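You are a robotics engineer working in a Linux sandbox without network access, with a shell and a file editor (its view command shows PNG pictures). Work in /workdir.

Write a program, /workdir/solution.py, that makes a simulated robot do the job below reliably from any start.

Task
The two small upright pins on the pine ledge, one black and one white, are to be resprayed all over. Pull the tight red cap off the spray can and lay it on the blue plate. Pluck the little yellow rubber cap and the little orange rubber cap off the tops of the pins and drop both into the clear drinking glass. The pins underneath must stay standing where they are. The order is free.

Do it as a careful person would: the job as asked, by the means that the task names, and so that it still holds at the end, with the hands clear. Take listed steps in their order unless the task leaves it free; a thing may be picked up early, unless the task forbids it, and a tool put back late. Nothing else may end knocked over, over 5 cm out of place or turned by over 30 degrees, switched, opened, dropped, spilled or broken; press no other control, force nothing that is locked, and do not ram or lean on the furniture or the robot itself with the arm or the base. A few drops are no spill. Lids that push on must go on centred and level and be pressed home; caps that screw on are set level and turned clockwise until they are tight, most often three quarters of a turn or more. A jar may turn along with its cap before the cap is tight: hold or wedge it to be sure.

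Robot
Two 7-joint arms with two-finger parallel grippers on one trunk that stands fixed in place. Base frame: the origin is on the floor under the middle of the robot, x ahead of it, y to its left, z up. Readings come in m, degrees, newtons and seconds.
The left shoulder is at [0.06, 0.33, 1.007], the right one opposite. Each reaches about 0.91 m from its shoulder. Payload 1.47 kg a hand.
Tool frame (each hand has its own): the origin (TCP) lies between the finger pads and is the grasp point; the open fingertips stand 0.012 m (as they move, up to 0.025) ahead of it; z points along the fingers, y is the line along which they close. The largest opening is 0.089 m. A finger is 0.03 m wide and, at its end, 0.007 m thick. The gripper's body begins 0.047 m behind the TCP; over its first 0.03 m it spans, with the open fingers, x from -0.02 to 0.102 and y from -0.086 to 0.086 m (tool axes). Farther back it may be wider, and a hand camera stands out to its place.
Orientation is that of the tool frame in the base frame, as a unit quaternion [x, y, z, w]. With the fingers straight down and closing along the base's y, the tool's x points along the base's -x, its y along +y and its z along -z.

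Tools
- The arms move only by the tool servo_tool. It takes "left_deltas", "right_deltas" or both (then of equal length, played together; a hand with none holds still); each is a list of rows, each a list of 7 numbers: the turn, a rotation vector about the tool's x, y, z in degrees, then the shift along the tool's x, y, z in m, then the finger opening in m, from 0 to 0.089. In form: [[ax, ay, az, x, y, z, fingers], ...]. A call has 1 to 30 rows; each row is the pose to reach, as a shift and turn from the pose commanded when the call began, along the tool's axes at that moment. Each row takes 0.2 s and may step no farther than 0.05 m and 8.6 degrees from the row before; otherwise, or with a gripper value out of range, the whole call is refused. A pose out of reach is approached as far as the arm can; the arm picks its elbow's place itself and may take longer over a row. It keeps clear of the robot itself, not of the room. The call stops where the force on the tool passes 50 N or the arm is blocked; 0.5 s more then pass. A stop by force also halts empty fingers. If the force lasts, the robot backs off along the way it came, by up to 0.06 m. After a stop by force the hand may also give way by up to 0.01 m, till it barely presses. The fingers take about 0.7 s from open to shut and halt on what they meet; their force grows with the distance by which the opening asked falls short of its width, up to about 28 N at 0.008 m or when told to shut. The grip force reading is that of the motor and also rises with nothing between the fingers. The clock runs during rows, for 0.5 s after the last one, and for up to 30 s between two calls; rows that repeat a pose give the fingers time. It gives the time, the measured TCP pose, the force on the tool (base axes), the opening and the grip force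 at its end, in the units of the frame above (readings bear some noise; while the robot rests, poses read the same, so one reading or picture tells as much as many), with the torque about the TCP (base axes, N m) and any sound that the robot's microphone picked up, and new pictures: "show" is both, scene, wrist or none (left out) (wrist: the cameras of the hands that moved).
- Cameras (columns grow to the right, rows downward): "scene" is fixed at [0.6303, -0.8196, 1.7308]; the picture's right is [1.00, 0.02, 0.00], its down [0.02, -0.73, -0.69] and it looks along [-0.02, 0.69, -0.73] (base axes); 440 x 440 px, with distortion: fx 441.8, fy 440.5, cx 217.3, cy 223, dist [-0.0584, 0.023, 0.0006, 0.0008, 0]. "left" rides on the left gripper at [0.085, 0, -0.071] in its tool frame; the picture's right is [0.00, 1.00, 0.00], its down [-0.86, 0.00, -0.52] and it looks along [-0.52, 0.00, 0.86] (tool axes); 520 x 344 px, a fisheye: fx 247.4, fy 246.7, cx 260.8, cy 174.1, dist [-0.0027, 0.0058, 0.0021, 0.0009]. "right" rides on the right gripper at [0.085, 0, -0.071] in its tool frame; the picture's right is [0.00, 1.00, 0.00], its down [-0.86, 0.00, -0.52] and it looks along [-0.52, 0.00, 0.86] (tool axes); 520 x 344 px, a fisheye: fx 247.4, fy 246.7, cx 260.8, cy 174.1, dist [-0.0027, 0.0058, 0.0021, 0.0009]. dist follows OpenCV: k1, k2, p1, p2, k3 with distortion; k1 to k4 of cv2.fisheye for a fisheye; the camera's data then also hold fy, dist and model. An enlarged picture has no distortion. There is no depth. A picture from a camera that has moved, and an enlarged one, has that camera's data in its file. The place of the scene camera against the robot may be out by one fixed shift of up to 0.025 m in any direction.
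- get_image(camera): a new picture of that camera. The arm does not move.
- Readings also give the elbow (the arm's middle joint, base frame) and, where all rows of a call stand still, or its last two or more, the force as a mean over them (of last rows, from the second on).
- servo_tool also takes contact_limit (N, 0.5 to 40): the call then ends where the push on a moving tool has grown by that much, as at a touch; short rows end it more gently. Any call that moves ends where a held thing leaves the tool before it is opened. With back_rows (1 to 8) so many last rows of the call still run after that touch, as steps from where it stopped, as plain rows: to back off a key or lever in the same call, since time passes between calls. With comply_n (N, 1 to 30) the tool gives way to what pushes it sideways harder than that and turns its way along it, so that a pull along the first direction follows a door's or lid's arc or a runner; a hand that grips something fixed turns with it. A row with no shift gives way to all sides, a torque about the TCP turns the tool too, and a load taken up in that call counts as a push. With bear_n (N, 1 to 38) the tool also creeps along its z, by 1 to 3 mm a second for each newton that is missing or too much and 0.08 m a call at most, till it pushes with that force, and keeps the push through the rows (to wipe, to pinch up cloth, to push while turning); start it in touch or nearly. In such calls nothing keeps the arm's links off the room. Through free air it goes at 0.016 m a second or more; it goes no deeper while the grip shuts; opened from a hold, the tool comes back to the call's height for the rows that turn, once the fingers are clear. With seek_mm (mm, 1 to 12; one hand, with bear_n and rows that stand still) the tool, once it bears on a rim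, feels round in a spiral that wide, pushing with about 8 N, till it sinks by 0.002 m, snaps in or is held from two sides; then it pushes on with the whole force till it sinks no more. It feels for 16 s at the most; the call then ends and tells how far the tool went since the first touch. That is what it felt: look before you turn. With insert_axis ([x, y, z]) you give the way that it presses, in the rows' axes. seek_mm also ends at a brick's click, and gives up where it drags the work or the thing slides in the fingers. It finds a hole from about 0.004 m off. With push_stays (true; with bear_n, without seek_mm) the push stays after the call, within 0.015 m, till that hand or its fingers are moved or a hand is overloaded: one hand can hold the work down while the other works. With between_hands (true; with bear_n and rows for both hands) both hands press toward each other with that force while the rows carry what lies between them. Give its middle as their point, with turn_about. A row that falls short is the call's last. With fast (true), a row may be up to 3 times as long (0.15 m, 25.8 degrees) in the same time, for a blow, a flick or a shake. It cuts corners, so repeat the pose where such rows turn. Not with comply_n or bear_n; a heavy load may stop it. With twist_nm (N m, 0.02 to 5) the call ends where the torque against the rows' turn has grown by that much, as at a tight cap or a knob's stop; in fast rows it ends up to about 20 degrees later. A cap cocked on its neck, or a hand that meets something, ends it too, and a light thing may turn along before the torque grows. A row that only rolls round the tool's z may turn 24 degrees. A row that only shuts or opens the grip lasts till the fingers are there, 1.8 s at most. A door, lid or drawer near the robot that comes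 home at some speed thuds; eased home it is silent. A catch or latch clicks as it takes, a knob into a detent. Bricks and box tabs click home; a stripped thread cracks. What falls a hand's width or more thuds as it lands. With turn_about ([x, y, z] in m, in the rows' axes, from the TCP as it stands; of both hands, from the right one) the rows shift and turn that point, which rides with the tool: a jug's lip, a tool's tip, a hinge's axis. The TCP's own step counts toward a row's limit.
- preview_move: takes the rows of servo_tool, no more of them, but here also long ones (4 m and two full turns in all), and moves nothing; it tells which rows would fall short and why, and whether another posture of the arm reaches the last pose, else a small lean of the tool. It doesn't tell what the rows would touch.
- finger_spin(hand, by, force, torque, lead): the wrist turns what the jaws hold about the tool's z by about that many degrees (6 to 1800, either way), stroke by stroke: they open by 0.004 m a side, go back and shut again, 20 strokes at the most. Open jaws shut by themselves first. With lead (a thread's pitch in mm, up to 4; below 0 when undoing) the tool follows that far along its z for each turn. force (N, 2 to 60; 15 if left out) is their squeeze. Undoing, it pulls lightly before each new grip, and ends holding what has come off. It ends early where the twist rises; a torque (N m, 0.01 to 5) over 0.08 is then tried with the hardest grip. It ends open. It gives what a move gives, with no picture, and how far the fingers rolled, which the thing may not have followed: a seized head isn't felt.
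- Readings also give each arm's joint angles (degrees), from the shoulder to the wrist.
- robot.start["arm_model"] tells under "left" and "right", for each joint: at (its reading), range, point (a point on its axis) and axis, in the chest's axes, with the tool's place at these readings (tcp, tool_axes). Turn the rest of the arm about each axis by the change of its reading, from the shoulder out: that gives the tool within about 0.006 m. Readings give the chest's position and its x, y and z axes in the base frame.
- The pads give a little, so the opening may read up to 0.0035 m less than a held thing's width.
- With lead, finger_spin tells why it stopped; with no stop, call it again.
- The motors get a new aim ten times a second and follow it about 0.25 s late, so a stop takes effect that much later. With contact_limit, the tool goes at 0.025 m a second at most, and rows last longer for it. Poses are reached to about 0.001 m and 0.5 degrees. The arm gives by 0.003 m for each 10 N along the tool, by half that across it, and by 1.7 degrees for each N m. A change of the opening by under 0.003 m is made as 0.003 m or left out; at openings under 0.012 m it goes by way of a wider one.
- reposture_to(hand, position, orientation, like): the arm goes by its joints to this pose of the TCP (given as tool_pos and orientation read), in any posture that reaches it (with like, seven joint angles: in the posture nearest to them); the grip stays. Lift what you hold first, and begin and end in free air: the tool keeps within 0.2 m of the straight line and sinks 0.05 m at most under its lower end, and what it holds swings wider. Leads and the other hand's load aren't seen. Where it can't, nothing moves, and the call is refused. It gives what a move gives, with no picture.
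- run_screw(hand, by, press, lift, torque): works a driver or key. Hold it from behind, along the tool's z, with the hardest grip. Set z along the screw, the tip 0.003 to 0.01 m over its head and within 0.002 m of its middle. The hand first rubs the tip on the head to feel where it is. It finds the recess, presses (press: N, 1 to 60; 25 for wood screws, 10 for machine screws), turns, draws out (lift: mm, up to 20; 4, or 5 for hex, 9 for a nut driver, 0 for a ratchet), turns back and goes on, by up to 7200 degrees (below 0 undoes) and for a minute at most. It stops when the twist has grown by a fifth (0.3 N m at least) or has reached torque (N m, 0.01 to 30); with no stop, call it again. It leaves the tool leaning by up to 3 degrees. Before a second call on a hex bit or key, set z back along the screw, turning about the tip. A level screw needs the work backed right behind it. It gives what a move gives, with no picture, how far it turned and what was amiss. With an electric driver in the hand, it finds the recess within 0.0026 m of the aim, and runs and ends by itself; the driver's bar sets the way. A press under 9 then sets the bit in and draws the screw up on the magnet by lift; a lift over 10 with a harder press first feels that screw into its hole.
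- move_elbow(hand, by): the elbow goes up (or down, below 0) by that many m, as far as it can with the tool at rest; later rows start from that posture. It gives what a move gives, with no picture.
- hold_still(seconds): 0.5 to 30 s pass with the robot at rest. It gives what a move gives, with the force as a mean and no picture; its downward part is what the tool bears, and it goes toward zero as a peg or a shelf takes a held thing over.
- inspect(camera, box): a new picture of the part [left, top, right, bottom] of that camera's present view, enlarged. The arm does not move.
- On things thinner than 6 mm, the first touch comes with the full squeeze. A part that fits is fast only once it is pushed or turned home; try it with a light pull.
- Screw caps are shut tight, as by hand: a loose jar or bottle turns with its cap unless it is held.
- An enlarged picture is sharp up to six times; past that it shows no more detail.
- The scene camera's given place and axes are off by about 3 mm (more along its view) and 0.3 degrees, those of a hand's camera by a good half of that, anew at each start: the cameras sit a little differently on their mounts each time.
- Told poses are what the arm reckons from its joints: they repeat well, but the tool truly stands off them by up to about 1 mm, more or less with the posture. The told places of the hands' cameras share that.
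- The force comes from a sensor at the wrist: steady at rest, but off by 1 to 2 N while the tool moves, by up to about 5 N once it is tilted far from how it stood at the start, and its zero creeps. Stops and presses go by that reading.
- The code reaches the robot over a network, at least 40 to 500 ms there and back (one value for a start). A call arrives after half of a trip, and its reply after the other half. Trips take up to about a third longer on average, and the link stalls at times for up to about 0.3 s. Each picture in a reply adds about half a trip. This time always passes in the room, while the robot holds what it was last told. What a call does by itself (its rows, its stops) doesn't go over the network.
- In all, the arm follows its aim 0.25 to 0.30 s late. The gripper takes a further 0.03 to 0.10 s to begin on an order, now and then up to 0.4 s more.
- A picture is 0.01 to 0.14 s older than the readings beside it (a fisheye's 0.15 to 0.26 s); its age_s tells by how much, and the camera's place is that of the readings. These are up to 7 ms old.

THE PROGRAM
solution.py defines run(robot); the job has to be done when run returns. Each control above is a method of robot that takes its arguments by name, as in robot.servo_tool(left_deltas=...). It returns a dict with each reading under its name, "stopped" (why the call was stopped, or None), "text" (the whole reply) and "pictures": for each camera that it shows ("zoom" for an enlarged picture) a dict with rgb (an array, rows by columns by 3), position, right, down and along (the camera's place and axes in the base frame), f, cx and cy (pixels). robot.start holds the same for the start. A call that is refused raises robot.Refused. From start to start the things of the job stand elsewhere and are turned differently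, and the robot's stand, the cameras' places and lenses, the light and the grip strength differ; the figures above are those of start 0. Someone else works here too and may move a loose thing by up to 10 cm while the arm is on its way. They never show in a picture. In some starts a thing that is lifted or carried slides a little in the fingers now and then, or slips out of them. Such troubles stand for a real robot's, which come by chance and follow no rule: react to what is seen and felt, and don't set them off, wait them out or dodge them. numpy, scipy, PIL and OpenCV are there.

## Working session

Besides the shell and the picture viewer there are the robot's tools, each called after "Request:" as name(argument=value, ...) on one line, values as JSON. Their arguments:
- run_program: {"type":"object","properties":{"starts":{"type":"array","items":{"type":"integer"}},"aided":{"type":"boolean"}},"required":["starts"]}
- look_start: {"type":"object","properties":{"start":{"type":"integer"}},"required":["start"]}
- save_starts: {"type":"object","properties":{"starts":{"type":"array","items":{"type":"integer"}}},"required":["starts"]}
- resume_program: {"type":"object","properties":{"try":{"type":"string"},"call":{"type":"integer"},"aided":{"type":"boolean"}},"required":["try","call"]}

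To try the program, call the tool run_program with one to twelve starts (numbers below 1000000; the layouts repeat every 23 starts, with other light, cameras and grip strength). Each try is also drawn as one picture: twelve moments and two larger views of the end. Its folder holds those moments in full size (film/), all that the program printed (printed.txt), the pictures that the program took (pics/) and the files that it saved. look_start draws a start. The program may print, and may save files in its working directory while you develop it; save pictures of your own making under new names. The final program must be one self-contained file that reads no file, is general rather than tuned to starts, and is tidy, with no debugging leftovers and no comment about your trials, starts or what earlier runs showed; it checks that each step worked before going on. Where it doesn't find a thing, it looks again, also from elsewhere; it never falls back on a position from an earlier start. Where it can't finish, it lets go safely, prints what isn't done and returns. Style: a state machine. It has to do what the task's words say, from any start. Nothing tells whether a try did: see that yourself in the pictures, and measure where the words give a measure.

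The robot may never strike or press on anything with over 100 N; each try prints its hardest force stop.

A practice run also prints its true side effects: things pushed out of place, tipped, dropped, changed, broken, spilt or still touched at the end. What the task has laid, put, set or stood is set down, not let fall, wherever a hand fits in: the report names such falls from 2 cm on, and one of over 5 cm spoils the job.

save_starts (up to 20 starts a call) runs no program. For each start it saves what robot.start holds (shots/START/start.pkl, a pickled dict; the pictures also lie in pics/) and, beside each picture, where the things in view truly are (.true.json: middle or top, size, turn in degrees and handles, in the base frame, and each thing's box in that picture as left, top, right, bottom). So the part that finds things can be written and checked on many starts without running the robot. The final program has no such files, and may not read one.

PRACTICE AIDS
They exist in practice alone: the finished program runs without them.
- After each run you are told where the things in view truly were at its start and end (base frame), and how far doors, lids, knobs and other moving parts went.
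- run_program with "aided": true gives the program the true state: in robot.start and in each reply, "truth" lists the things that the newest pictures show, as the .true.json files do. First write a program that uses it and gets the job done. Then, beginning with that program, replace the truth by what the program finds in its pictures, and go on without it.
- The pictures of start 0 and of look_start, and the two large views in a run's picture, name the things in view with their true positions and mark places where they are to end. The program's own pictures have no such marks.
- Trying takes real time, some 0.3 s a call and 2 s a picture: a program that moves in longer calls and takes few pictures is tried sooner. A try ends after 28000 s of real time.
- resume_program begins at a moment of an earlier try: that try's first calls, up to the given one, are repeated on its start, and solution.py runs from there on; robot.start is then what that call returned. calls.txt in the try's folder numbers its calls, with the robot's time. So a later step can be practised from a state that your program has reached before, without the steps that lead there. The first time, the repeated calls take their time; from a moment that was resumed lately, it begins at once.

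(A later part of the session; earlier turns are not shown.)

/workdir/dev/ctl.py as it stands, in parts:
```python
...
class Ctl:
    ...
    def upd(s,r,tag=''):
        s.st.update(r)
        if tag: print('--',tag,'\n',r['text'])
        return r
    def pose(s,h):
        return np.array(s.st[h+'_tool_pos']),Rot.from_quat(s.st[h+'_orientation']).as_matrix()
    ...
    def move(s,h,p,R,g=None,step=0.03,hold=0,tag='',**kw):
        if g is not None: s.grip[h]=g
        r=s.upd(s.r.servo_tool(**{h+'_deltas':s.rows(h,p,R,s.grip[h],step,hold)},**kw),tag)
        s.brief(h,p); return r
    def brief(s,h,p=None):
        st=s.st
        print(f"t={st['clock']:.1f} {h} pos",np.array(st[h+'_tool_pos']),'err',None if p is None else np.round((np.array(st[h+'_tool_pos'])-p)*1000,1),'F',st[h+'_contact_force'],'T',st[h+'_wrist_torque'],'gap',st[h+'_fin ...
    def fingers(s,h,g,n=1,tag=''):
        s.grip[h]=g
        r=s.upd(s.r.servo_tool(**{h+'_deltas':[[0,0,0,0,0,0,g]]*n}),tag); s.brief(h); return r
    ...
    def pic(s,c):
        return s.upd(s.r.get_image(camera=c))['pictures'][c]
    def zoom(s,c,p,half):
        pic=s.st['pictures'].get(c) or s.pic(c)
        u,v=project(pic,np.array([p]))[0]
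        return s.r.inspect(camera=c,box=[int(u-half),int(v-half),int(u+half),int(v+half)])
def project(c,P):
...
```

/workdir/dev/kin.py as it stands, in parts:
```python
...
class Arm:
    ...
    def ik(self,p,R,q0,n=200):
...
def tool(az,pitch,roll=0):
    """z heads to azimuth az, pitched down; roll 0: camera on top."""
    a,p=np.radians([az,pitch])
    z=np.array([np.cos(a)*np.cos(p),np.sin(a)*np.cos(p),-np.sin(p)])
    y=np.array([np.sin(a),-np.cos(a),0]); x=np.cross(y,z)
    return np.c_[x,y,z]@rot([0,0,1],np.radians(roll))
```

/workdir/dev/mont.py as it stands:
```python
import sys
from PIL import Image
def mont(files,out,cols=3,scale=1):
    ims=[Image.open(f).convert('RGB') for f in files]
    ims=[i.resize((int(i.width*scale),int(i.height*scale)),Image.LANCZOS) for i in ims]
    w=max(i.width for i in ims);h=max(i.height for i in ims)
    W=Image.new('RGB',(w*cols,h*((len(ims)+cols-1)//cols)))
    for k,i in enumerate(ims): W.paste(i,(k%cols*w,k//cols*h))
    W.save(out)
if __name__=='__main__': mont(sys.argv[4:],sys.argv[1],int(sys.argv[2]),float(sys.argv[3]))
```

View /workdir/pics/a.png

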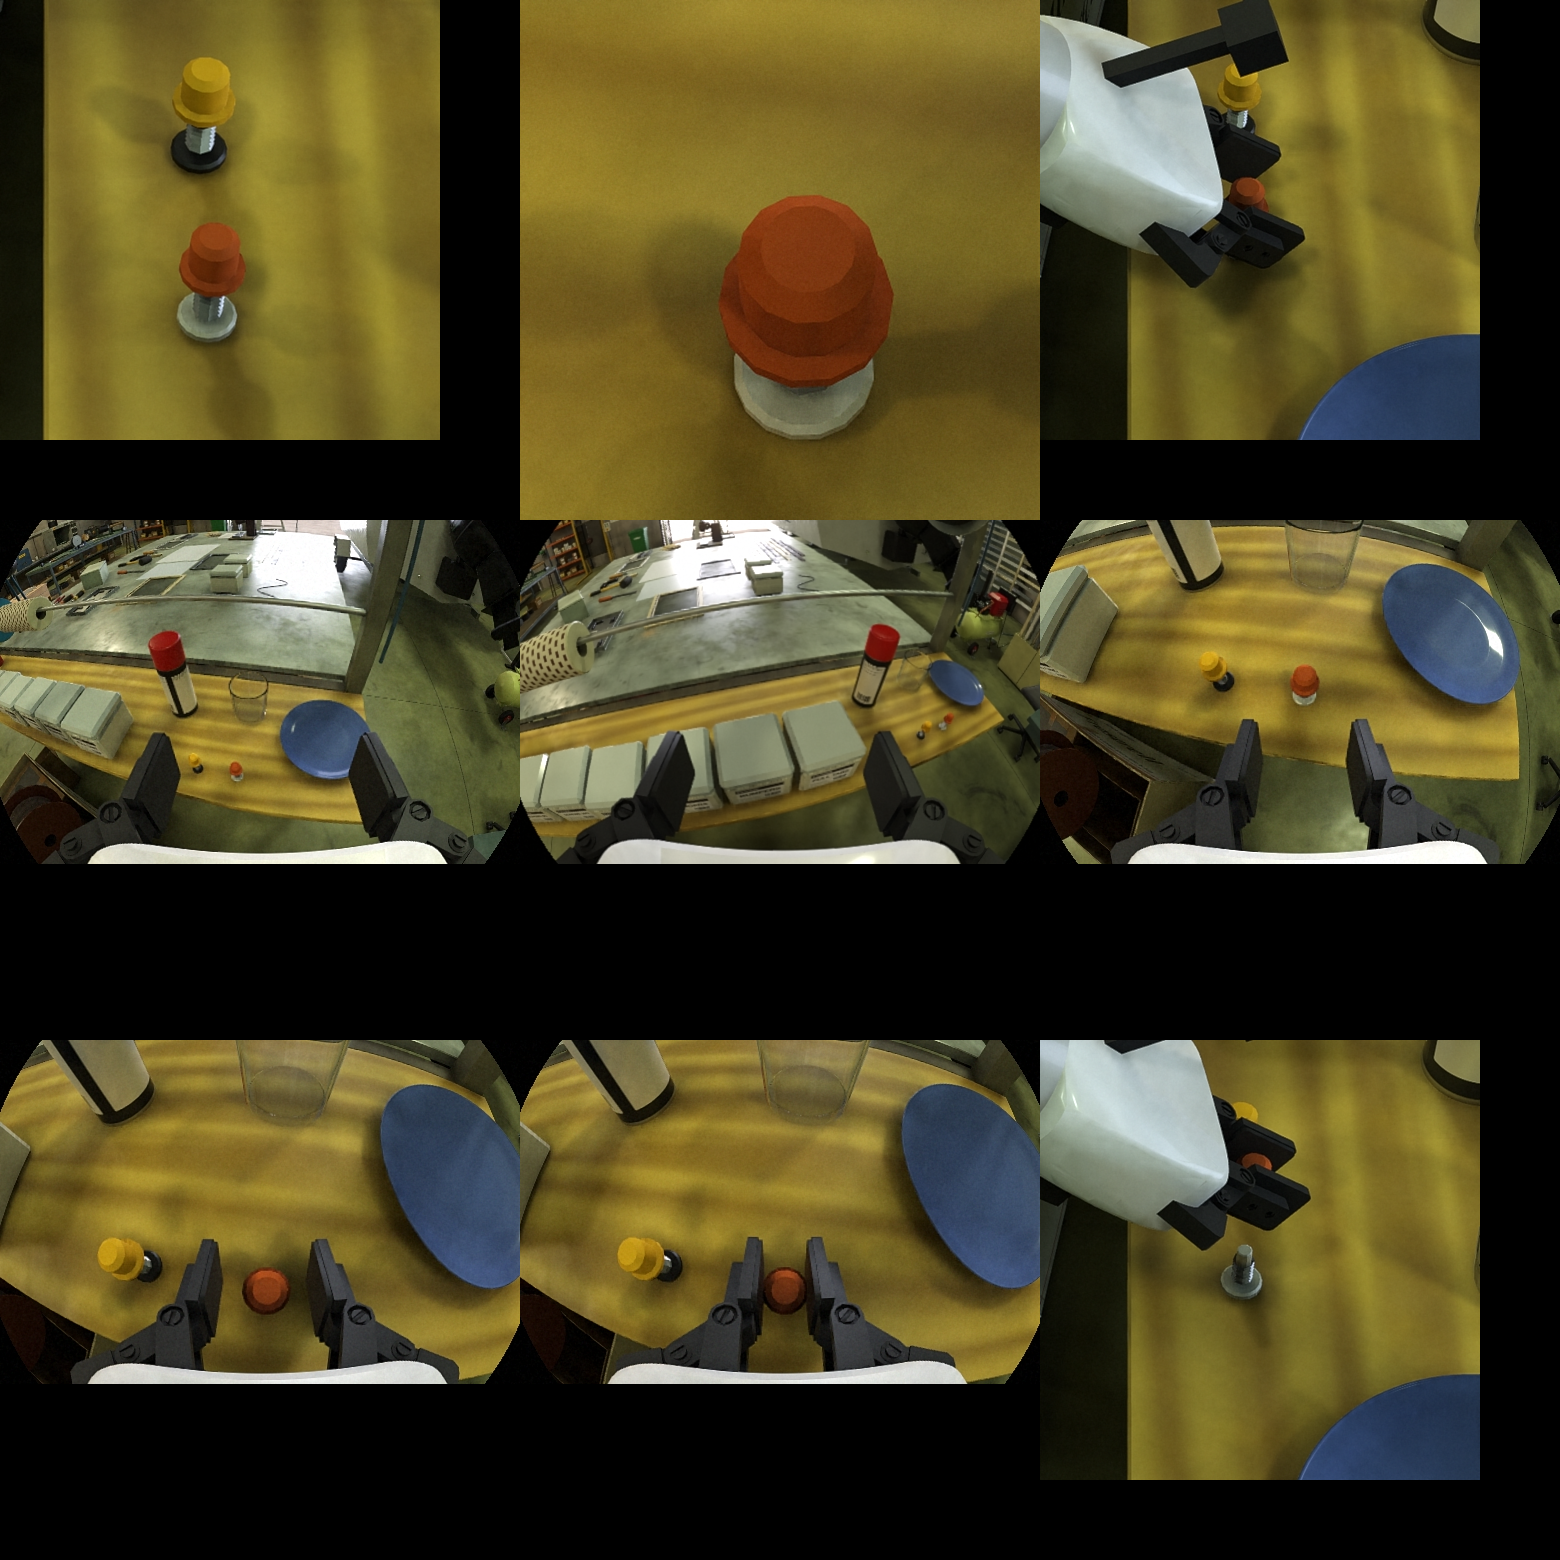

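```bash
cd /workdir; cat > dev/e2.py <<'E'
def run(robot):
    c=Ctl(robot)
    A={h:Arm(robot.start,h) for h in('left','right')}
    def post(h,p,R,tag=''):
        q,e=A[h].ik(np.array(p),R,np.radians([0,0,0,100,0,10,0])); print('ik',np.degrees(q),e)
        return c.post(h,p,R,np.degrees(q),tag)
    out=[]
    def shot(name,P,half):
        z=c.zoom('scene',P,half)['pictures']['zoom']; out.append((name,z,c.pose('right'),c.st['right_finger_gap'],c.st['right_joint angles']))
    shot('pins',[0.72,-0.166,0.91],35)
    cam=robot.start['pictures']['scene']['position']
    P=np.array([0.72,-0.28,1.15]); v=(P-[0.08,0,0]-cam); v/=np.linalg.norm(v)
    z=np.array([1.,0,0]); z-=v*(z@v); z/=np.linalg.norm(z)
    for name,R in (('top',np.c_[-v,np.cross(z,-v),z]),('side',np.c_[np.cross(-v,z),-v,z])):
        post('right',P,R)
        for g in (0.089,0.066,0.024):
            c.fingers('right',g,2)
            shot(name,P-R[:,2]*0.06,75)
        shot(name,P-R[:,2]*0.25,190)
    pickle.dump(out,open('grip.pkl','wb'))
E
cat dev/kin.py dev/ctl.py dev/e2.py > solution.py
```

```text
(no output)
```

Request:
run_program(starts=[0], aided=true)

```text
start 0: the program crashed; ended at 13 s after 12 calls; force stops 0; side effects: none; picture: runs/004_start0/film.png
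truly, at the start (base frame, m): spray can middle [0.865, -0.042, 0.974], turned 102.0 degrees; side plate middle [0.833, -0.372, 0.895], turned -177.0 degrees; masking cap middle [0.72, -0.126, 0.925], turned 180.0 degrees; tumbler middle [0.879, -0.198, 0.931], turned -83.0 degrees; masking cap middle [0.72, -0.206, 0.925], turned 180.0 degrees; plunger pin middle [0.72, -0.126, 0.9], turned 180.0 degrees; plunger pin middle [0.72, -0.206, 0.9], turned 180.0 degrees
truly, at the end (base frame, m): spray can middle [0.865, -0.042, 0.974], turned 102.0 degrees; side plate middle [0.833, -0.372, 0.895], turned -177.0 degrees; masking cap middle [0.72, -0.126, 0.925], turned 180.0 degrees; tumbler middle [0.879, -0.198, 0.931], turned -83.0 degrees; masking cap middle [0.72, -0.206, 0.925], turned 180.0 degrees; plunger pin middle [0.72, -0.126, 0.9], turned 180.0 degrees; plunger pin middle [0.72, -0.206, 0.9], turned 180.0 degrees; lid middle [0.865, -0.042, 1.058], turned 102.0 degrees; spline reel middle [1.012, -0.175, 1.425], turned to 0.0 degrees (shut 0.0, open 360.0)
truly, parts that move: spline reel turns from 0 (shut) to 360 (open) degrees: 0 at the start, 0 to 0 on the way, 0 at the end
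ik [  3.4047  16.081    6.1215 121.6755  12.8831 -49.201   32.5863] 6.855616690405852e-07
t=6.2 right pos [ 0.7193 -0.28    1.1499] err [-0.7  0.  -0.1] F [0.0, -0.1, 1.0] T [0.0, 0.15, 0.05] gap 0.0889 gf 0.0 q [65.5, 63.7, -97.3, 119.7, -20.8, -54.3, 124.1] stop None
t=7.3 right pos [ 0.7195 -0.28    1.1499] err None F [-0.1, -0.1, 0.9] T [0.0, 0.14, 0.06] gap 0.0889 gf 0.0 q [65.5, 63.7, -97.3, 119.6, -20.8, -54.3, 124.0] stop None
t=9.3 right pos [ 0.7195 -0.2801  1.1499] err None F [-0.1, -0.1, 0.9] T [0.0, 0.14, 0.06] gap 0.0661 gf 0.2 q [65.5, 63.7, -97.3, 119.6, -20.8, -54.3, 124.0] stop None
t=11.8 right pos [ 0.7195 -0.2801  1.1499] err None F [0.1, -0.1, 1.0] T [0.0, 0.15, 0.05] gap 0.0239 gf 0.0 q [65.5, 63.7, -97.3, 119.6, -20.8, -54.3, 124.0] stop None
Traceback (most recent call last):
  File "solution.py", line 111, in run
    shot(name,P-R[:,2]*0.25,190)
    ~~~~^^^^^^^^^^^^^^^^^^^^^^^^
  File "solution.py", line 101, in shot
    z=c.zoom('scene',P,half)['pictures']['zoom']; out.append((name,z,c.pose('right'),c.st['right_finger_gap'],c.st['right_joint angles']))
      ~~~~~~^^^^^^^^^^^^^^^^
  File "solution.py", line 80, in zoom
    return s.r.inspect(camera=c,box=[int(u-half),int(v-half),int(u+half),int(v+half)])
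           ~~~~~~~~~~~^^^^^^^^^^^^^^^^^^^^^^^^^^^^^^^^^^^^^^^^^^^^^^^^^^^^^^^^^^^^^^^^
Refused: -54 is not a number from 0 to 440
```

```bash
cd /workdir; python3 - <<'E'
s=open('dev/ctl.py').read()
s=s.replace("        return s.r.inspect(camera=c,box=","        H,W=pic['rgb'].shape[:2]; u=np.clip(u,half,W-half); v=np.clip(v,half,H-half)\n        return s.r.inspect(camera=c,box=")
open('dev/ctl.py','w').write(s)
s=open('dev/e2.py').read()
s=s.replace("P=np.array([0.72,-0.28,1.15])","P=np.array([0.76,-0.28,1.10])").replace("shot(name,P-R[:,2]*0.25,190)","shot(name,P-R[:,2]*0.22,150)")
open('dev/e2.py','w').write(s)
E
cat dev/kin.py dev/ctl.py dev/e2.py > solution.py
```

```text
(no output)
```

Request:
run_program(starts=[0], aided=true)

```text
start 0: the program ran to its end; ended at 21 s after 23 calls; force stops 0; side effects: none; picture: runs/005_start0/film.png
truly, at the start (base frame, m): spray can middle [0.865, -0.042, 0.974], turned 102.0 degrees; side plate middle [0.833, -0.372, 0.895], turned -177.0 degrees; masking cap middle [0.72, -0.126, 0.925], turned 180.0 degrees; tumbler middle [0.879, -0.198, 0.931], turned -83.0 degrees; masking cap middle [0.72, -0.206, 0.925], turned 180.0 degrees; plunger pin middle [0.72, -0.126, 0.9], turned 180.0 degrees; plunger pin middle [0.72, -0.206, 0.9], turned 180.0 degrees
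truly, at the end (base frame, m): spray can middle [0.865, -0.042, 0.974], turned 102.0 degrees; side plate middle [0.833, -0.372, 0.895], turned -177.0 degrees; masking cap middle [0.72, -0.126, 0.925], turned 180.0 degrees; tumbler middle [0.879, -0.198, 0.931], turned -83.0 degrees; masking cap middle [0.72, -0.206, 0.925], turned 180.0 degrees; plunger pin middle [0.72, -0.126, 0.9], turned 180.0 degrees; plunger pin middle [0.72, -0.206, 0.9], turned 180.0 degrees; lid middle [0.865, -0.042, 1.058], turned 102.0 degrees; spline reel middle [1.012, -0.175, 1.425], turned to 0.0 degrees (shut 0.0, open 360.0); fixings tub middle [0.745, 0.129, 0.935], turned -90.0 degrees
truly, parts that move: spline reel turns from 0 (shut) to 360 (open) degrees: 0 at the start, 0 to 0 on the way, 0 at the end
ik [  4.3807  29.7981   5.628  112.0948  13.7264 -55.7648  29.3918] 4.063237191965307e-05
t=4.6 right pos [ 0.7599 -0.28    1.0994] err [-0.1  0.  -0.6] F [0.1, 0.3, 0.8] T [0.0, 0.11, -0.01] gap 0.0889 gf 0.0 q [138.8, -77.2, -87.2, 107.2, 9.8, -68.4, -47.0] stop None
t=5.7 right pos [ 0.7602 -0.2801  1.1   ] err None F [0.0, 0.2, 0.9] T [0.0, 0.13, 0.01] gap 0.0889 gf 0.0 q [138.8, -77.1, -87.2, 107.2, 9.9, -68.4, -47.1] stop None
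t=7.7 right pos [ 0.7602 -0.2802  1.0999] err None F [-0.1, 0.3, 0.9] T [0.0, 0.13, 0.0] gap 0.0661 gf 0.1 q [138.8, -77.2, -87.2, 107.2, 9.9, -68.4, -47.1] stop None
t=10.1 right pos [ 0.7602 -0.2801  1.0999] err None F [0.1, 0.2, 0.9] T [0.0, 0.13, 0.01] gap 0.0239 gf 0.0 q [138.8, -77.2, -87.2, 107.2, 9.9, -68.4, -47.1] stop None
ik [ 59.5898  68.5884 -86.5675 114.0164  -5.673  -51.3822  23.6152] 9.871289522782656e-07
t=14.5 right pos [ 0.7606 -0.2805  1.0999] err [ 0.6 -0.5 -0.1] F [-0.4, 0.3, 0.9] T [0.0, 0.13, 0.0] gap 0.0239 gf 0.1 q [59.3, 66.3, -84.4, 114.1, -4.6, -51.1, 19.9] stop None
t=16.1 right pos [ 0.7607 -0.28    1.1001] err None F [-0.2, 0.1, 1.0] T [0.0, 0.14, 0.04] gap 0.0885 gf 0.1 q [59.3, 66.2, -84.4, 114.0, -4.7, -51.1, 19.9] stop None
t=17.9 right pos [ 0.7607 -0.28    1.1001] err None F [-0.2, 0.1, 1.0] T [0.0, 0.15, 0.04] gap 0.0657 gf 0.1 q [59.3, 66.2, -84.4, 114.0, -4.6, -51.1, 19.9] stop None
t=19.9 right pos [ 0.7607 -0.28    1.1001] err None F [-0.2, 0.0, 1.0] T [0.0, 0.15, 0.04] gap 0.0236 gf 0.0 q [59.3, 66.2, -84.4, 114.0, -4.7, -51.1, 19.9] stop None
```

```bash
cd /workdir; ls runs/005_start0; cat > dev/gripgeo.py <<'E'
import sys; sys.path.insert(0,'dev')
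exec(open('dev/kin.py').read()); exec(open('dev/ctl.py').read())
import cv2
out=pickle.load(open('runs/005_start0/grip.pkl','rb'))
z=out[0][1]
print(project(z,np.array([[0.72,-0.126,0.935],[0.72,-0.206,0.935],[0.72,-0.126,0.888],[0.72,-0.206,0.888]])))
# seen: tops (206,69),(215,236)
seen=np.array([[206,69],[215,236]]); pr=project(z,np.array([[0.72,-0.126,0.935],[0.72,-0.206,0.935]]))
d=(pr-seen).mean(0); dist=(np.array([0.72,-0.166,0.935])-z['position'])@z['along']
shift=(d[0]*z['right']+d[1]*z['down'])*dist/z['f']; print('shift',shift)
ims=[]
for k in (1,3,5,7,8):
    name,z,(p,R),gap,q=out[k]; z=dict(z); z['position']=z['position']+shift
    big=k in(4,8)
    s=1.6 if big else 3
    zs=np.arange(-400 if big else -180,40,1/s)/1000; ws=np.arange(130,-130 if big else -110,-1/s)/1000
    Z,Wd=np.meshgrid(zs,ws); ax=R[:,1] if name=='top' else R[:,0]
    P=p+Z[...,None]*R[:,2]+Wd[...,None]*ax
    uv=project(z,P).astype(np.float32)
    im=cv2.remap(z['rgb'],uv[...,0],uv[...,1],cv2.INTER_CUBIC)
    im=(255*(im/255.)**0.6).astype(np.uint8)
    for t in range(-400,41,20):
        x=int((t/1000-zs[0])*1000*s)
        if x>=0: cv2.line(im,(x,0),(x,im.shape[0]),(0,255,255) if t else (255,0,0),1); cv2.putText(im,str(t),(x+1,10),0,0.3,(255,255,0))
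    for t in range(-120,121,20):
        y=int((ws[0]-t/1000)*1000*s); cv2.line(im,(0,y),(im.shape[1],y),(0,255,255) if t else (255,0,0),1); cv2.putText(im,str(t),(1,y-2),0,0.35,(255,255,0))
    cv2.imwrite(f'pics/g{k}.png',im[...,::-1])
E
python3 dev/gripgeo.py; python3 dev/mont.py pics/a.png 3 0.9 pics/g1.png pics/g3.png pics/g5.png pics/g7.png pics/g8.png
```

```text
calls.txt
film
film.png
grip.pkl
pics
printed.txt
solution.py
[[224.5714 101.8427]
 [234.6153 268.9829]
 [215.8227 180.174 ]
 [225.0689 345.9474]]
shift [ 0.0073 -0.0087 -0.0084]
```

View /workdir/pics/a.png

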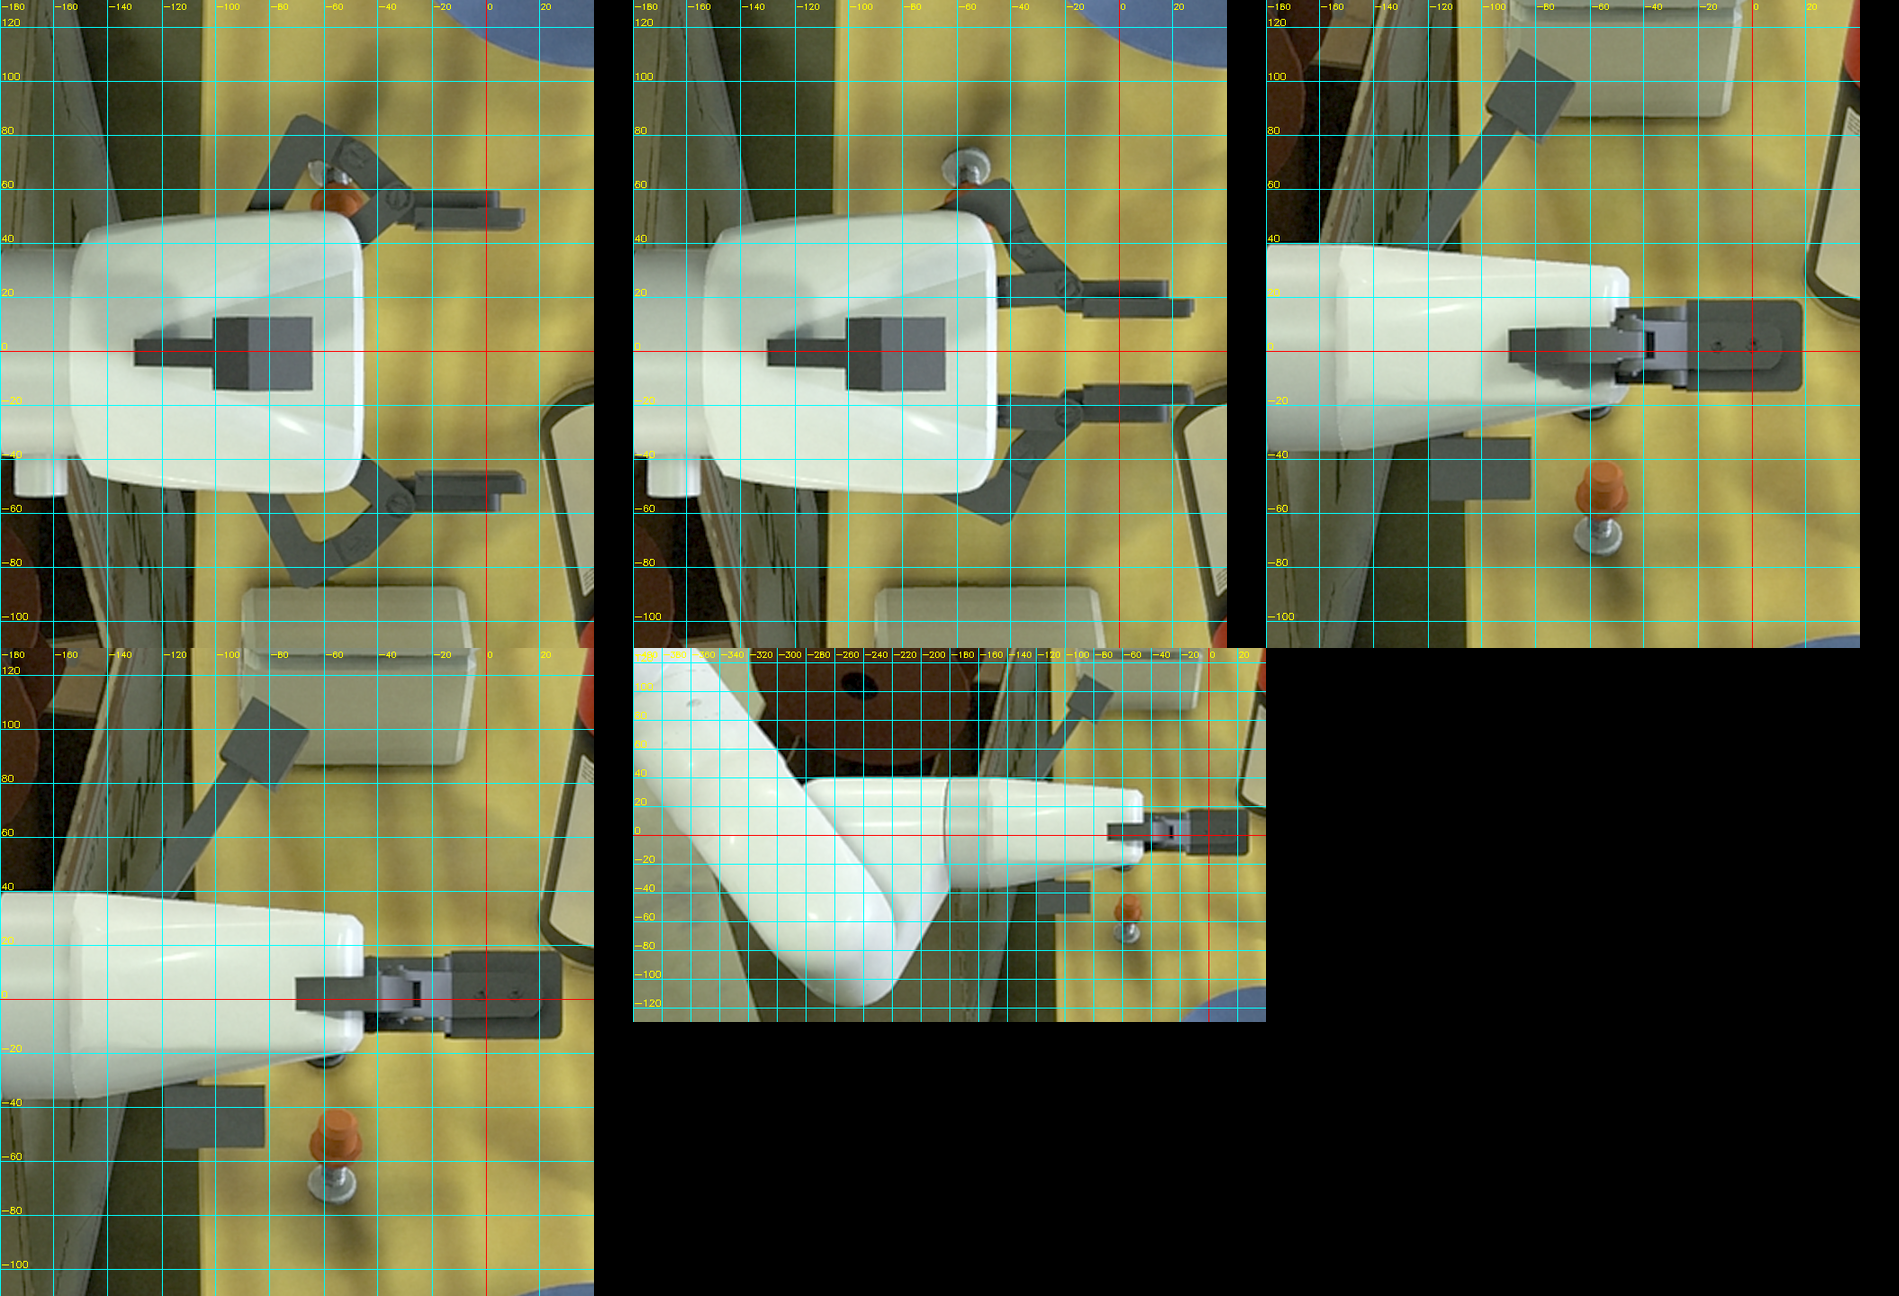

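```bash
cd /workdir
cat > dev/e3.py <<'E'
def run(robot):
    c=Ctl(robot)
    A={h:Arm(robot.start,h) for h in('left','right')}
    T={t['name']:t for t in robot.start['truth']}
    def post(h,p,R,seed=[0,0,0,100,0,10,0],tag=''):
        q,e=A[h].ik(np.array(p),R,np.radians(seed)); print('ik',np.degrees(q),e)
        return c.post(h,p,R,np.degrees(q),tag)
    def tr():
        r=c.upd(robot.get_image(camera='scene'))
        for t in r['truth']:
            if t['name'] in('spray can','lid','spline reel'): print('   T',t)
    post('right',[0.55,-0.30,1.22],tool(10,25))
    post('left',[0.55,0.25,1.22],tool(-15,25))
    tr()
    can=np.array(T['spray can']['centre']); az=np.degrees(np.arctan2(can[1]-0.33,can[0]-0.06))
    R=tool(az,25); h=np.array([np.cos(np.radians(az)),np.sin(np.radians(az)),0])
    G=np.r_[can[:2],1.006]-0.008*h
    c.move('left',G-0.10*h+[0,0,0.06],R,0.089,show='wrist')
    c.move('left',G-0.05*h+[0,0,0.005],R,0.089)
    c.move('left',G,R,0.089,contact_limit=6,show='both')
    c.fingers('left',0.05,2)
    c.move('left',G+[0,0,0.12],R,hold=2,show='both'); tr()
    R2=tool(-65,25); W=np.array([0.62,0.03,1.12])
    c.move('left',W,R2,hold=2,show='both'); tr()
    h2=np.array([np.cos(np.radians(-65)),np.sin(np.radians(-65)),0])
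    top=W+0.008*h2+[0,0,1.084-1.006]
    RR=tool(70,38); GR=top-[0,0,0.02]
    c.move('right',GR-RR[:,2]*0.09,RR,0.089,show='both')
    c.zoom('right',GR,60)
    c.move('right',GR,RR,0.089,contact_limit=6,show='both',tag='at cap')
    c.fingers('right',0.05,2,tag='grip cap')
    c.zoom('scene',GR,70)
    for k in range(1,13):
        c.move('right',GR+[0,0,0.003*k],RR,hold=2); c.brief('left')
        if k>3 and abs(c.st['right_contact_force'][2])<2: break
    tr(); c.zoom('scene',GR,70)
    hr=np.array([np.cos(np.radians(70)),np.sin(np.radians(70)),0])
    c.move('right',GR+[0,0,0.045]-hr*0.012,RR,contact_limit=6,show='both')
    c.move('right',GR+[0,0,0.05]-hr*0.12,RR,contact_limit=6,show='both'); tr()
    c.zoom('scene',GR,60); c.zoom('right',top,50)
    c.pic('left'); c.zoom('left',np.array(c.st['right_tool_pos']),70)
    pl=np.array(T['side plate']['centre']); RP=tool(np.degrees(np.arctan2(pl[1]+0.33,pl[0]-0.06)),38)
    c.move('right',[pl[0]-0.05,pl[1],1.08],RP,show='both')
    c.move('right',[pl[0],pl[1],0.95],RP)
    c.move('right',[pl[0],pl[1],0.90],RP,contact_limit=3,show='both',tag='lay'); tr()
    c.fingers('right',0.089,2)
    c.move('right',np.array(c.st['right_tool_pos'])-RP[:,2]*0.12+[0,0,0.03],RP,show='both'); tr()
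    c.move('left',G+[0,0,0.12],R)
    c.move('left',G+[0,0,0.015],R)
    c.move('left',G-[0,0,0.01],R,contact_limit=4,tag='set')
    c.fingers('left',0.089,2)
    c.move('left',G-0.05*h+[0,0,0.005],R,0.089)
    c.move('left',G-0.15*h+[0,0,0.1],R,0.089,show='both'); tr()
E
cat dev/kin.py dev/ctl.py dev/e3.py > solution.py
```

```text
(no output)
```

Request:
run_program(starts=[0], aided=true)

```text
start 0: the program ran to its end; ended at 75 s after 49 calls; force stops 0; side effects: none; picture: runs/006_start0/film.png
truly, at the start (base frame, m): spray can middle [0.865, -0.042, 0.974], turned 102.0 degrees; side plate middle [0.833, -0.372, 0.895], turned -177.0 degrees; masking cap middle [0.72, -0.126, 0.925], turned 180.0 degrees; tumbler middle [0.879, -0.198, 0.931], turned -83.0 degrees; masking cap middle [0.72, -0.206, 0.925], turned 180.0 degrees; plunger pin middle [0.72, -0.126, 0.9], turned 180.0 degrees; plunger pin middle [0.72, -0.206, 0.9], turned 180.0 degrees
truly, at the end (base frame, m): spray can middle [0.866, -0.043, 0.974], turned 101.0 degrees; side plate middle [0.833, -0.372, 0.895], turned -177.0 degrees; masking cap middle [0.72, -0.126, 0.925], turned 180.0 degrees; tumbler middle [0.879, -0.198, 0.931], turned -83.0 degrees; masking cap middle [0.72, -0.206, 0.925], turned 180.0 degrees; plunger pin middle [0.72, -0.126, 0.9], turned 180.0 degrees; plunger pin middle [0.72, -0.206, 0.9], turned 180.0 degrees; lid middle [0.833, -0.372, 0.917], turned -12.0 degrees; fixings tub middle [0.745, 0.129, 0.935], turned -90.0 degrees; fixings tub middle [0.748, 0.254, 0.935], turned -90.0 degrees; fixings tub middle [0.747, 0.379, 0.935], turned -91.0 degrees
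truly, parts that move: spline reel turns from 0 (shut) to 360 (open) degrees: 0 at the start, 0 to 0 on the way, 0 at the end
891, 0.943]}
t=66.7 left pos [ 0.857  -0.039   1.1275] err [-0.7 -0.4  1.5] F [0.4, -0.2, -4.1] T [-0.01, 0.01, -0.05] gap 0.0661 gf 27.8 q [35.4, 59.7, -28.3, 37.2, 38.5, 22.4, -15.7] stop None
t=68.2 left pos [ 0.8584 -0.038   1.0201] err [ 0.7  0.6 -0.9] F [0.7, -0.4, -3.9] T [0.06, 0.09, -0.01] gap 0.0661 gf 27.7 q [35.3, 60.9, -17.3, 50.1, 43.2, 6.6, -28.4] stop None
-- set 
 clock: 70.0
left_tool_pos: [0.8579, -0.0385, 1.006]
left_orientation: [0.824, -0.184, 0.523, 0.117]
left_contact_force: [0.8, 0.0, -2.1]
left_wrist_torque: [0.08, 0.08, -0.04]
left_finger_gap: 0.0661
left_grasp_force: 27.9
left_joint angles: [35.6, 62.0, -17.3, 49.9, 47.8, 6.2, -33.0]
left_elbow: [0.2988, 0.1779, 1.1001]
right_tool_pos: [0.7375, -0.3671, 1.0277]
right_orientation: [0.899, -0.023, 0.437, 0.013]
right_contact_force: [-0.2, -0.1, 0.5]
right_wrist_torque: [0.01, 0.06, 0.03]
right_finger_gap: 0.0889
right_grasp_force: 0.1
right_joint angles: [34.4, 18.9, -35.4, 109.8, 55.6, 4.7, -45.1]
right_elbow: [0.1891, -0.279, 1.2701]
left joints allow a turn about the tool's z of: [210.0, -210.0]
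chest position: [0.0001, 0.0001, 1.0069]
chest axes: [[1.0, 0.0, 0.0], [0.0, 1.0, 0.0], [0.0, 0.0, 1.0]]
stopped in row 1 (left hand): the force on the tool changed by as much as was asked; the commanded pose now lies on the row's line, as far along as the tool got
t=70.0 left pos [ 0.8579 -0.0385  1.006 ] err [ 0.2  0.1 10. ] F [0.8, 0.0, -2.1] T [0.08, 0.08, -0.04] gap 0.0661 gf 27.9 q [35.6, 62.0, -17.3, 49.9, 47.8, 6.2, -33.0] stop stopped in row 1 (left hand): the force on the tool changed by as much as was asked; the commanded pose now lies on the row's line, as far along as the tool got
t=71.3 left pos [ 0.858  -0.0384  1.006 ] err None F [0.7, -0.5, -0.9] T [-0.01, -0.05, -0.01] gap 0.0889 gf 0.1 q [35.5, 62.0, -17.2, 49.8, 47.8, 6.2, -33.0] stop None
t=72.4 left pos [ 0.8123 -0.0185  1.0102] err [-0.  -0.8 -0.8] F [0.6, 0.2, -0.8] T [-0.04, -0.03, -0.07] gap 0.0889 gf 0.1 q [30.7, 47.2, 0.0, 71.7, 53.3, -6.9, -50.8] stop None
t=74.3 left pos [0.7217 0.0248 1.1066] err [0.1 0.5 0.6] F [1.0, -0.3, -0.4] T [0.0, 0.03, -0.05] gap 0.0889 gf 0.0 q [35.7, 20.2, -5.1, 98.7, 54.2, -6.0, -49.7] stop None
   T {'name': 'spray can', 'centre': [0.866, -0.043, 0.974], 'size': [0.066, 0.066, 0.179], 'yaw': 101.0, 'tilt': 0, 'foot_top_z': [0.885, 1.064]}
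   T {'name': 'lid', 'centre': [0.833, -0.372, 0.917], 'size': [0.066, 0.066, 0.051], 'yaw': -12.0, 'tilt': 0, 'foot_top_z': [0.891, 0.943]}
```

```bash
cd /workdir/runs/006_start0; grep '^t=\|^ik\|^   T' printed.txt | sed 's/stop None//; s/  */ /g' | cut -c1-210 | head -48; ls pics | grep png | tr '\n' ' '
```

```text
ik [ 9.5496 -32.9569 -4.4827 139.0765 17.4279 9.4167 -21.221 ] 5.973472700315745e-06
t=3.1 right pos [ 0.5499 -0.3001 1.22 ] err [-0.1 -0.1 0. ] F [0.0, -0.1, 0.7] T [-0.01, 0.09, 0.04] gap 0.0889 gf 0.0 q [9.4, -32.9, -4.3, 139.1, 18.0, 9.3, -21.7] 
ik [ 12.9792 -31.6912 -2.1568 138.2436 19.4688 9.0372 -21.8901] 3.818565897520601e-06
t=6.3 left pos [0.5498 0.25 1.2199] err [-0.2 0. -0.1] F [0.4, -0.2, -0.3] T [0.01, -0.01, -0.02] gap 0.0889 gf 0.0 q [13.4, -31.7, -2.4, 138.3, 19.6, 8.8, -22.2] 
 T {'name': 'spray can', 'centre': [0.865, -0.042, 0.974], 'size': [0.066, 0.066, 0.179], 'yaw': 102.0, 'tilt': 0, 'foot_top_z': [0.885, 1.064]}
 T {'name': 'lid', 'centre': [0.865, -0.042, 1.058], 'size': [0.066, 0.066, 0.051], 'yaw': 102.0, 'tilt': 0, 'foot_top_z': [1.032, 1.084]}
t=10.6 left pos [0.7686 0.0051 1.0661] err [1.6 1.8 0.1] F [0.9, -0.2, -0.6] T [-0.01, 0.0, -0.05] gap 0.0889 gf 0.1 q [33.0, 32.8, -2.5, 85.9, 57.3, -6.2, -53.2] 
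t=12.2 left pos [ 0.8119 -0.0173 1.0113] err [-0.4 0.4 0.3] F [0.6, -0.1, -0.5] T [-0.01, 0.0, -0.04] gap 0.0889 gf 0.0 q [30.9, 46.8, -0.6, 71.9, 54.5, -5.9, -51.7] 
t=15.7 left pos [ 0.8572 -0.0398 1.0056] err [-0.5 -1.2 -0.4] F [0.6, 0.1, -0.8] T [-0.04, -0.04, -0.07] gap 0.0889 gf 0.1 q [36.5, 62.3, -18.9, 49.9, 47.8, 6.0, -31.3] 
t=17.4 left pos [ 0.8574 -0.0393 1.0058] err None F [1.4, 0.8, -0.1] T [-0.04, -0.04, -0.05] gap 0.0661 gf 27.9 q [36.4, 62.3, -18.9, 49.9, 47.8, 5.9, -31.3] 
t=19.5 left pos [ 0.8573 -0.0384 1.1252] err [-0.4 0.2 -0.8] F [0.7, 0.3, -4.9] T [-0.03, -0.01, -0.1] gap 0.0661 gf 27.8 q [35.6, 59.5, -28.2, 38.0, 39.8, 21.7, -17.2] 
 T {'name': 'spray can', 'centre': [0.865, -0.043, 1.093], 'size': [0.066, 0.066, 0.179], 'yaw': 101.0, 'tilt': 0, 'foot_top_z': [1.004, 1.183]}
 T {'name': 'lid', 'centre': [0.864, -0.043, 1.177], 'size': [0.066, 0.066, 0.051], 'yaw': 101.0, 'tilt': 0, 'foot_top_z': [1.151, 1.203]}
 T {'name': 'spline reel', 'centre': [1.012, -0.175, 1.425], 'moves': 'turns', 'axis': [0.0, -1.0, 0.0], 'pivot': [1.012, -0.04, 1.425], 'now': 0.0, 'shut_open': [0.0, 360.0]}
t=22.8 left pos [0.6201 0.0299 1.1207] err [ 0.1 -0.1 0.7] F [1.6, -0.4, -4.8] T [-0.04, 0.08, -0.19] gap 0.0661 gf 28.2 q [15.6, 4.4, 2.9, 108.4, 76.7, 42.2, -96.7] 
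 T {'name': 'spray can', 'centre': [0.623, 0.022, 1.089], 'size': [0.066, 0.066, 0.179], 'yaw': 61.0, 'tilt': 0, 'foot_top_z': [1.0, 1.178]}
 T {'name': 'lid', 'centre': [0.624, 0.022, 1.173], 'size': [0.066, 0.066, 0.051], 'yaw': 61.0, 'tilt': 0, 'foot_top_z': [1.147, 1.199]}
t=25.9 right pos [ 0.6006 -0.0441 1.2337] err [ 1.5 -0.2 0.3] F [-0.1, -0.4, 0.5] T [0.02, 0.01, 0.04] gap 0.0889 gf 0.1 q [47.9, 4.4, -34.4, 88.0, 49.9, 62.8, -69.1] 
t=30.6 right pos [0.6224 0.0218 1.1793] err [-1. -0.9 1.3] F [-0.4, -2.8, 2.2] T [0.02, 0.11, 0.16] gap 0.0889 gf 0.0 q [48.5, 13.0, -30.6, 86.6, 55.6, 56.0, -71.3] 
t=32.4 right pos [0.623 0.021 1.1788] err None F [0.7, -3.1, 2.8] T [-0.05, 0.01, 0.11] gap 0.065 gf 27.8 q [48.3, 13.1, -30.6, 86.5, 55.7, 56.3, -71.4] 
t=34.2 right pos [0.6234 0.0221 1.1797] err [ 0. -0.6 -1.3] F [0.0, -3.6, 1.7] T [-0.06, -0.01, 0.15] gap 0.065 gf 28.0 q [48.2, 13.4, -30.6, 85.9, 55.6, 56.6, -71.2] 
t=34.2 left pos [0.6204 0.0308 1.1211] err None F [1.4, 3.3, -6.1] T [-0.18, 0.09, -0.29] gap 0.0661 gf 27.5 q [15.5, 4.4, 2.8, 108.3, 76.9, 42.6, -96.8] 
t=35.5 right pos [0.6234 0.0227 1.182 ] err [ 0. -0. -2.] F [0.5, -4.5, -1.2] T [-0.1, -0.02, 0.17] gap 0.065 gf 27.4 q [48.6, 13.2, -30.6, 85.9, 54.9, 56.0, -70.5] 
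t=35.5 left pos [0.6207 0.0311 1.1235] err None F [1.1, 3.6, -3.1] T [-0.13, 0.1, -0.26] gap 0.0661 gf 27.8 q [15.5, 4.3, 2.8, 108.2, 76.8, 42.6, -96.7] 
t=36.8 right pos [0.6236 0.023 1.1843] err [ 0.2 0.3 -2.7] F [0.5, -4.7, -4.0] T [-0.24, -0.16, 0.17] gap 0.065 gf 27.6 q [48.4, 13.3, -30.5, 85.5, 55.1, 56.3, -70.4] 
t=36.8 left pos [0.6208 0.0317 1.1258] err None F [1.0, 4.0, -0.6] T [-0.08, 0.19, -0.29] gap 0.0661 gf 28.3 q [15.5, 4.2, 2.8, 108.0, 76.3, 42.7, -96.2] 
t=38.1 right pos [0.6239 0.0232 1.1868] err [ 0.5 0.5 -3.2] F [0.0, -4.2, -7.5] T [-0.26, -0.28, 0.15] gap 0.065 gf 27.7 q [48.2, 13.4, -30.5, 84.9, 54.8, 56.7, -69.9] 
t=38.1 left pos [0.6211 0.0317 1.1285] err None F [1.5, 3.7, 3.0] T [-0.08, 0.35, -0.29] gap 0.0661 gf 27.4 q [15.5, 4.1, 2.7, 107.8, 76.2, 42.8, -95.9] 
t=39.4 right pos [0.6235 0.0225 1.19 ] err [ 0.1 -0.2 -3. ] F [0.6, -3.5, -11.0] T [-0.26, -0.4, -0.03] gap 0.065 gf 27.8 q [48.0, 13.5, -30.4, 84.3, 54.6, 57.4, -69.8] 
t=39.4 left pos [0.6206 0.0309 1.1315] err None F [1.1, 3.1, 6.4] T [-0.09, 0.42, -0.13] gap 0.0661 gf 27.9 q [15.5, 3.9, 2.8, 107.7, 76.1, 42.6, -95.4] 
t=40.7 right pos [0.624 0.0228 1.1928] err [ 0.6 0.1 -3.2] F [0.7, -4.0, -14.1] T [-0.2, -0.53, -0.02] gap 0.065 gf 27.6 q [47.8, 13.7, -30.4, 83.6, 54.4, 57.8, -69.3] 
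t=40.7 left pos [0.6208 0.0315 1.1342] err None F [0.9, 3.4, 9.5] T [-0.13, 0.52, -0.15] gap 0.0661 gf 28.3 q [15.5, 3.8, 2.8, 107.6, 76.1, 42.7, -95.2] 
t=42.0 right pos [0.621 0.0245 1.212 ] err [-2.4 1.8 13. ] F [0.3, 0.0, -3.2] T [-0.11, -0.03, 0.0] gap 0.065 gf 28.2 q [47.6, 13.1, -30.3, 82.1, 54.6, 58.6, -68.2] 
t=42.0 left pos [0.6201 0.0294 1.1221] err None F [1.0, -0.4, -1.0] T [0.09, 0.07, -0.18] gap 0.0661 gf 28.1 q [15.7, 4.3, 3.0, 108.2, 76.4, 42.1, -96.4] 
t=43.2 right pos [0.6235 0.0225 1.2037] err [ 0.1 -0.2 1.7] F [-0.1, -0.3, 0.3] T [0.0, 0.0, 0.04] gap 0.065 gf 27.8 q [47.2, 13.6, -30.2, 82.4, 54.7, 58.7, -68.7] 
t=43.2 left pos [0.6201 0.0296 1.1208] err None F [1.8, -0.2, -4.6] T [-0.04, 0.1, -0.24] gap 0.0661 gf 28.5 q [15.7, 4.4, 3.0, 108.3, 76.7, 42.2, -96.6] 
 T {'name': 'spray can', 'centre': [0.623, 0.021, 1.089], 'size': [0.066, 0.066, 0.179], 'yaw': 61.0, 'tilt': 0, 'foot_top_z': [1.0, 1.179]}
 T {'name': 'lid', 'centre': [0.624, 0.024, 1.197], 'size': [0.066, 0.066, 0.051], 'yaw': 61.0, 'tilt': 1, 'foot_top_z': [1.171, 1.223]}
t=45.4 right pos [0.6197 0.0113 1.2218] err [ 0.4 -0.2 -1.2] F [0.9, -0.4, -2.0] T [-0.06, 0.01, 0.02] gap 0.065 gf 28.1 q [46.7, 12.5, -30.6, 80.7, 52.5, 61.1, -66.7] 
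t=50.6 right pos [ 0.5814 -0.09 1.2283] err [-0.9 0. 0.3] F [0.1, 0.0, 0.2] T [-0.02, 0.02, 0.05] gap 0.065 gf 28.1 q [43.6, -2.6, -32.2, 95.2, 47.4, 63.5, -71.7] 
 T {'name': 'spray can', 'centre': [0.623, 0.021, 1.089], 'size': [0.066, 0.066, 0.179], 'yaw': 61.0, 'tilt': 0, 'foot_top_z': [1.0, 1.179]}
 T {'name': 'lid', 'centre': [0.582, -0.088, 1.222], 'size': [0.066, 0.066, 0.051], 'yaw': 60.0, 'tilt': 1, 'foot_top_z': [1.195, 1.248]}
t=55.6 right pos [ 0.7835 -0.3712 1.0808] err [0.5 0.8 0.8] F [-0.4, -0.2, 0.2] T [0.03, 0.01, 0.07] gap 0.065 gf 28.1 q [36.6, 26.3, -44.9, 95.5, 49.4, 17.0, -34.5] 
t=58.3 right pos [ 0.8328 -0.3733 0.9498] err [-0.2 -1.3 -0.2] F [-0.2, -0.4, 0.3] T [0.04, 0.04, 0.08] gap 0.065 gf 27.6 q [20.7, 42.8, -25.6, 85.0, 68.2, 7.1, -51.9] 
t=60.3 right pos [ 0.8323 -0.3725 0.9242] err [-0.7 -0.5 24.2] F [-0.4, -0.2, 1.2] T [0.04, 0.0, 0.05] gap 0.065 gf 28.6 q [17.2, 44.3, -19.7, 84.2, 72.8, 3.5, -58.3] stop stopped in row 2 (right hand): the for
 T {'name': 'spray can', 'centre': [0.623, 0.021, 1.089], 'size': [0.066, 0.066, 0.179], 'yaw': 61.0, 'tilt': 0, 'foot_top_z': [1.0, 1.179]}
 T {'name': 'lid', 'centre': [0.833, -0.372, 0.917], 'size': [0.066, 0.066, 0.051], 'yaw': -13.0, 'tilt': 1, 'foot_top_z': [0.891, 0.944]}
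t=62.0 right pos [ 0.8323 -0.3725 0.9242] err None F [0.0, -0.1, 0.4] T [0.01, 0.05, 0.04] gap 0.0889 gf 0.1 q [17.4, 44.3, -20.5, 84.3, 71.8, 4.6, -57.5] 
000_left.png 000_right.png 000_scene.png 004_scene.png 005_left.png 008_left.png 008_scene.png 010_left.png 010_scene.png 011_scene.png 012_left.png 012_scene.png 013_scene.png 014_right.png 014_scene.png 015_zoom.png 016_right.png 016_scene.png 018_scene.png 019_zoom.png 030_scene.png 031_zoom.png 032_right.png 032_scene.png 033_right.png 033_scene.png 034_scene.png 035_zoom.png 036_right.png 037_zoom.png 038_left.png 039_zoom.png 040_right.png 040_scene.png 042_right.png 042_scene.png 043_scene.png 045_right.png 045_scene.png 046_scene.png 053_left.png 053_scene.png 054_scene.png 
```

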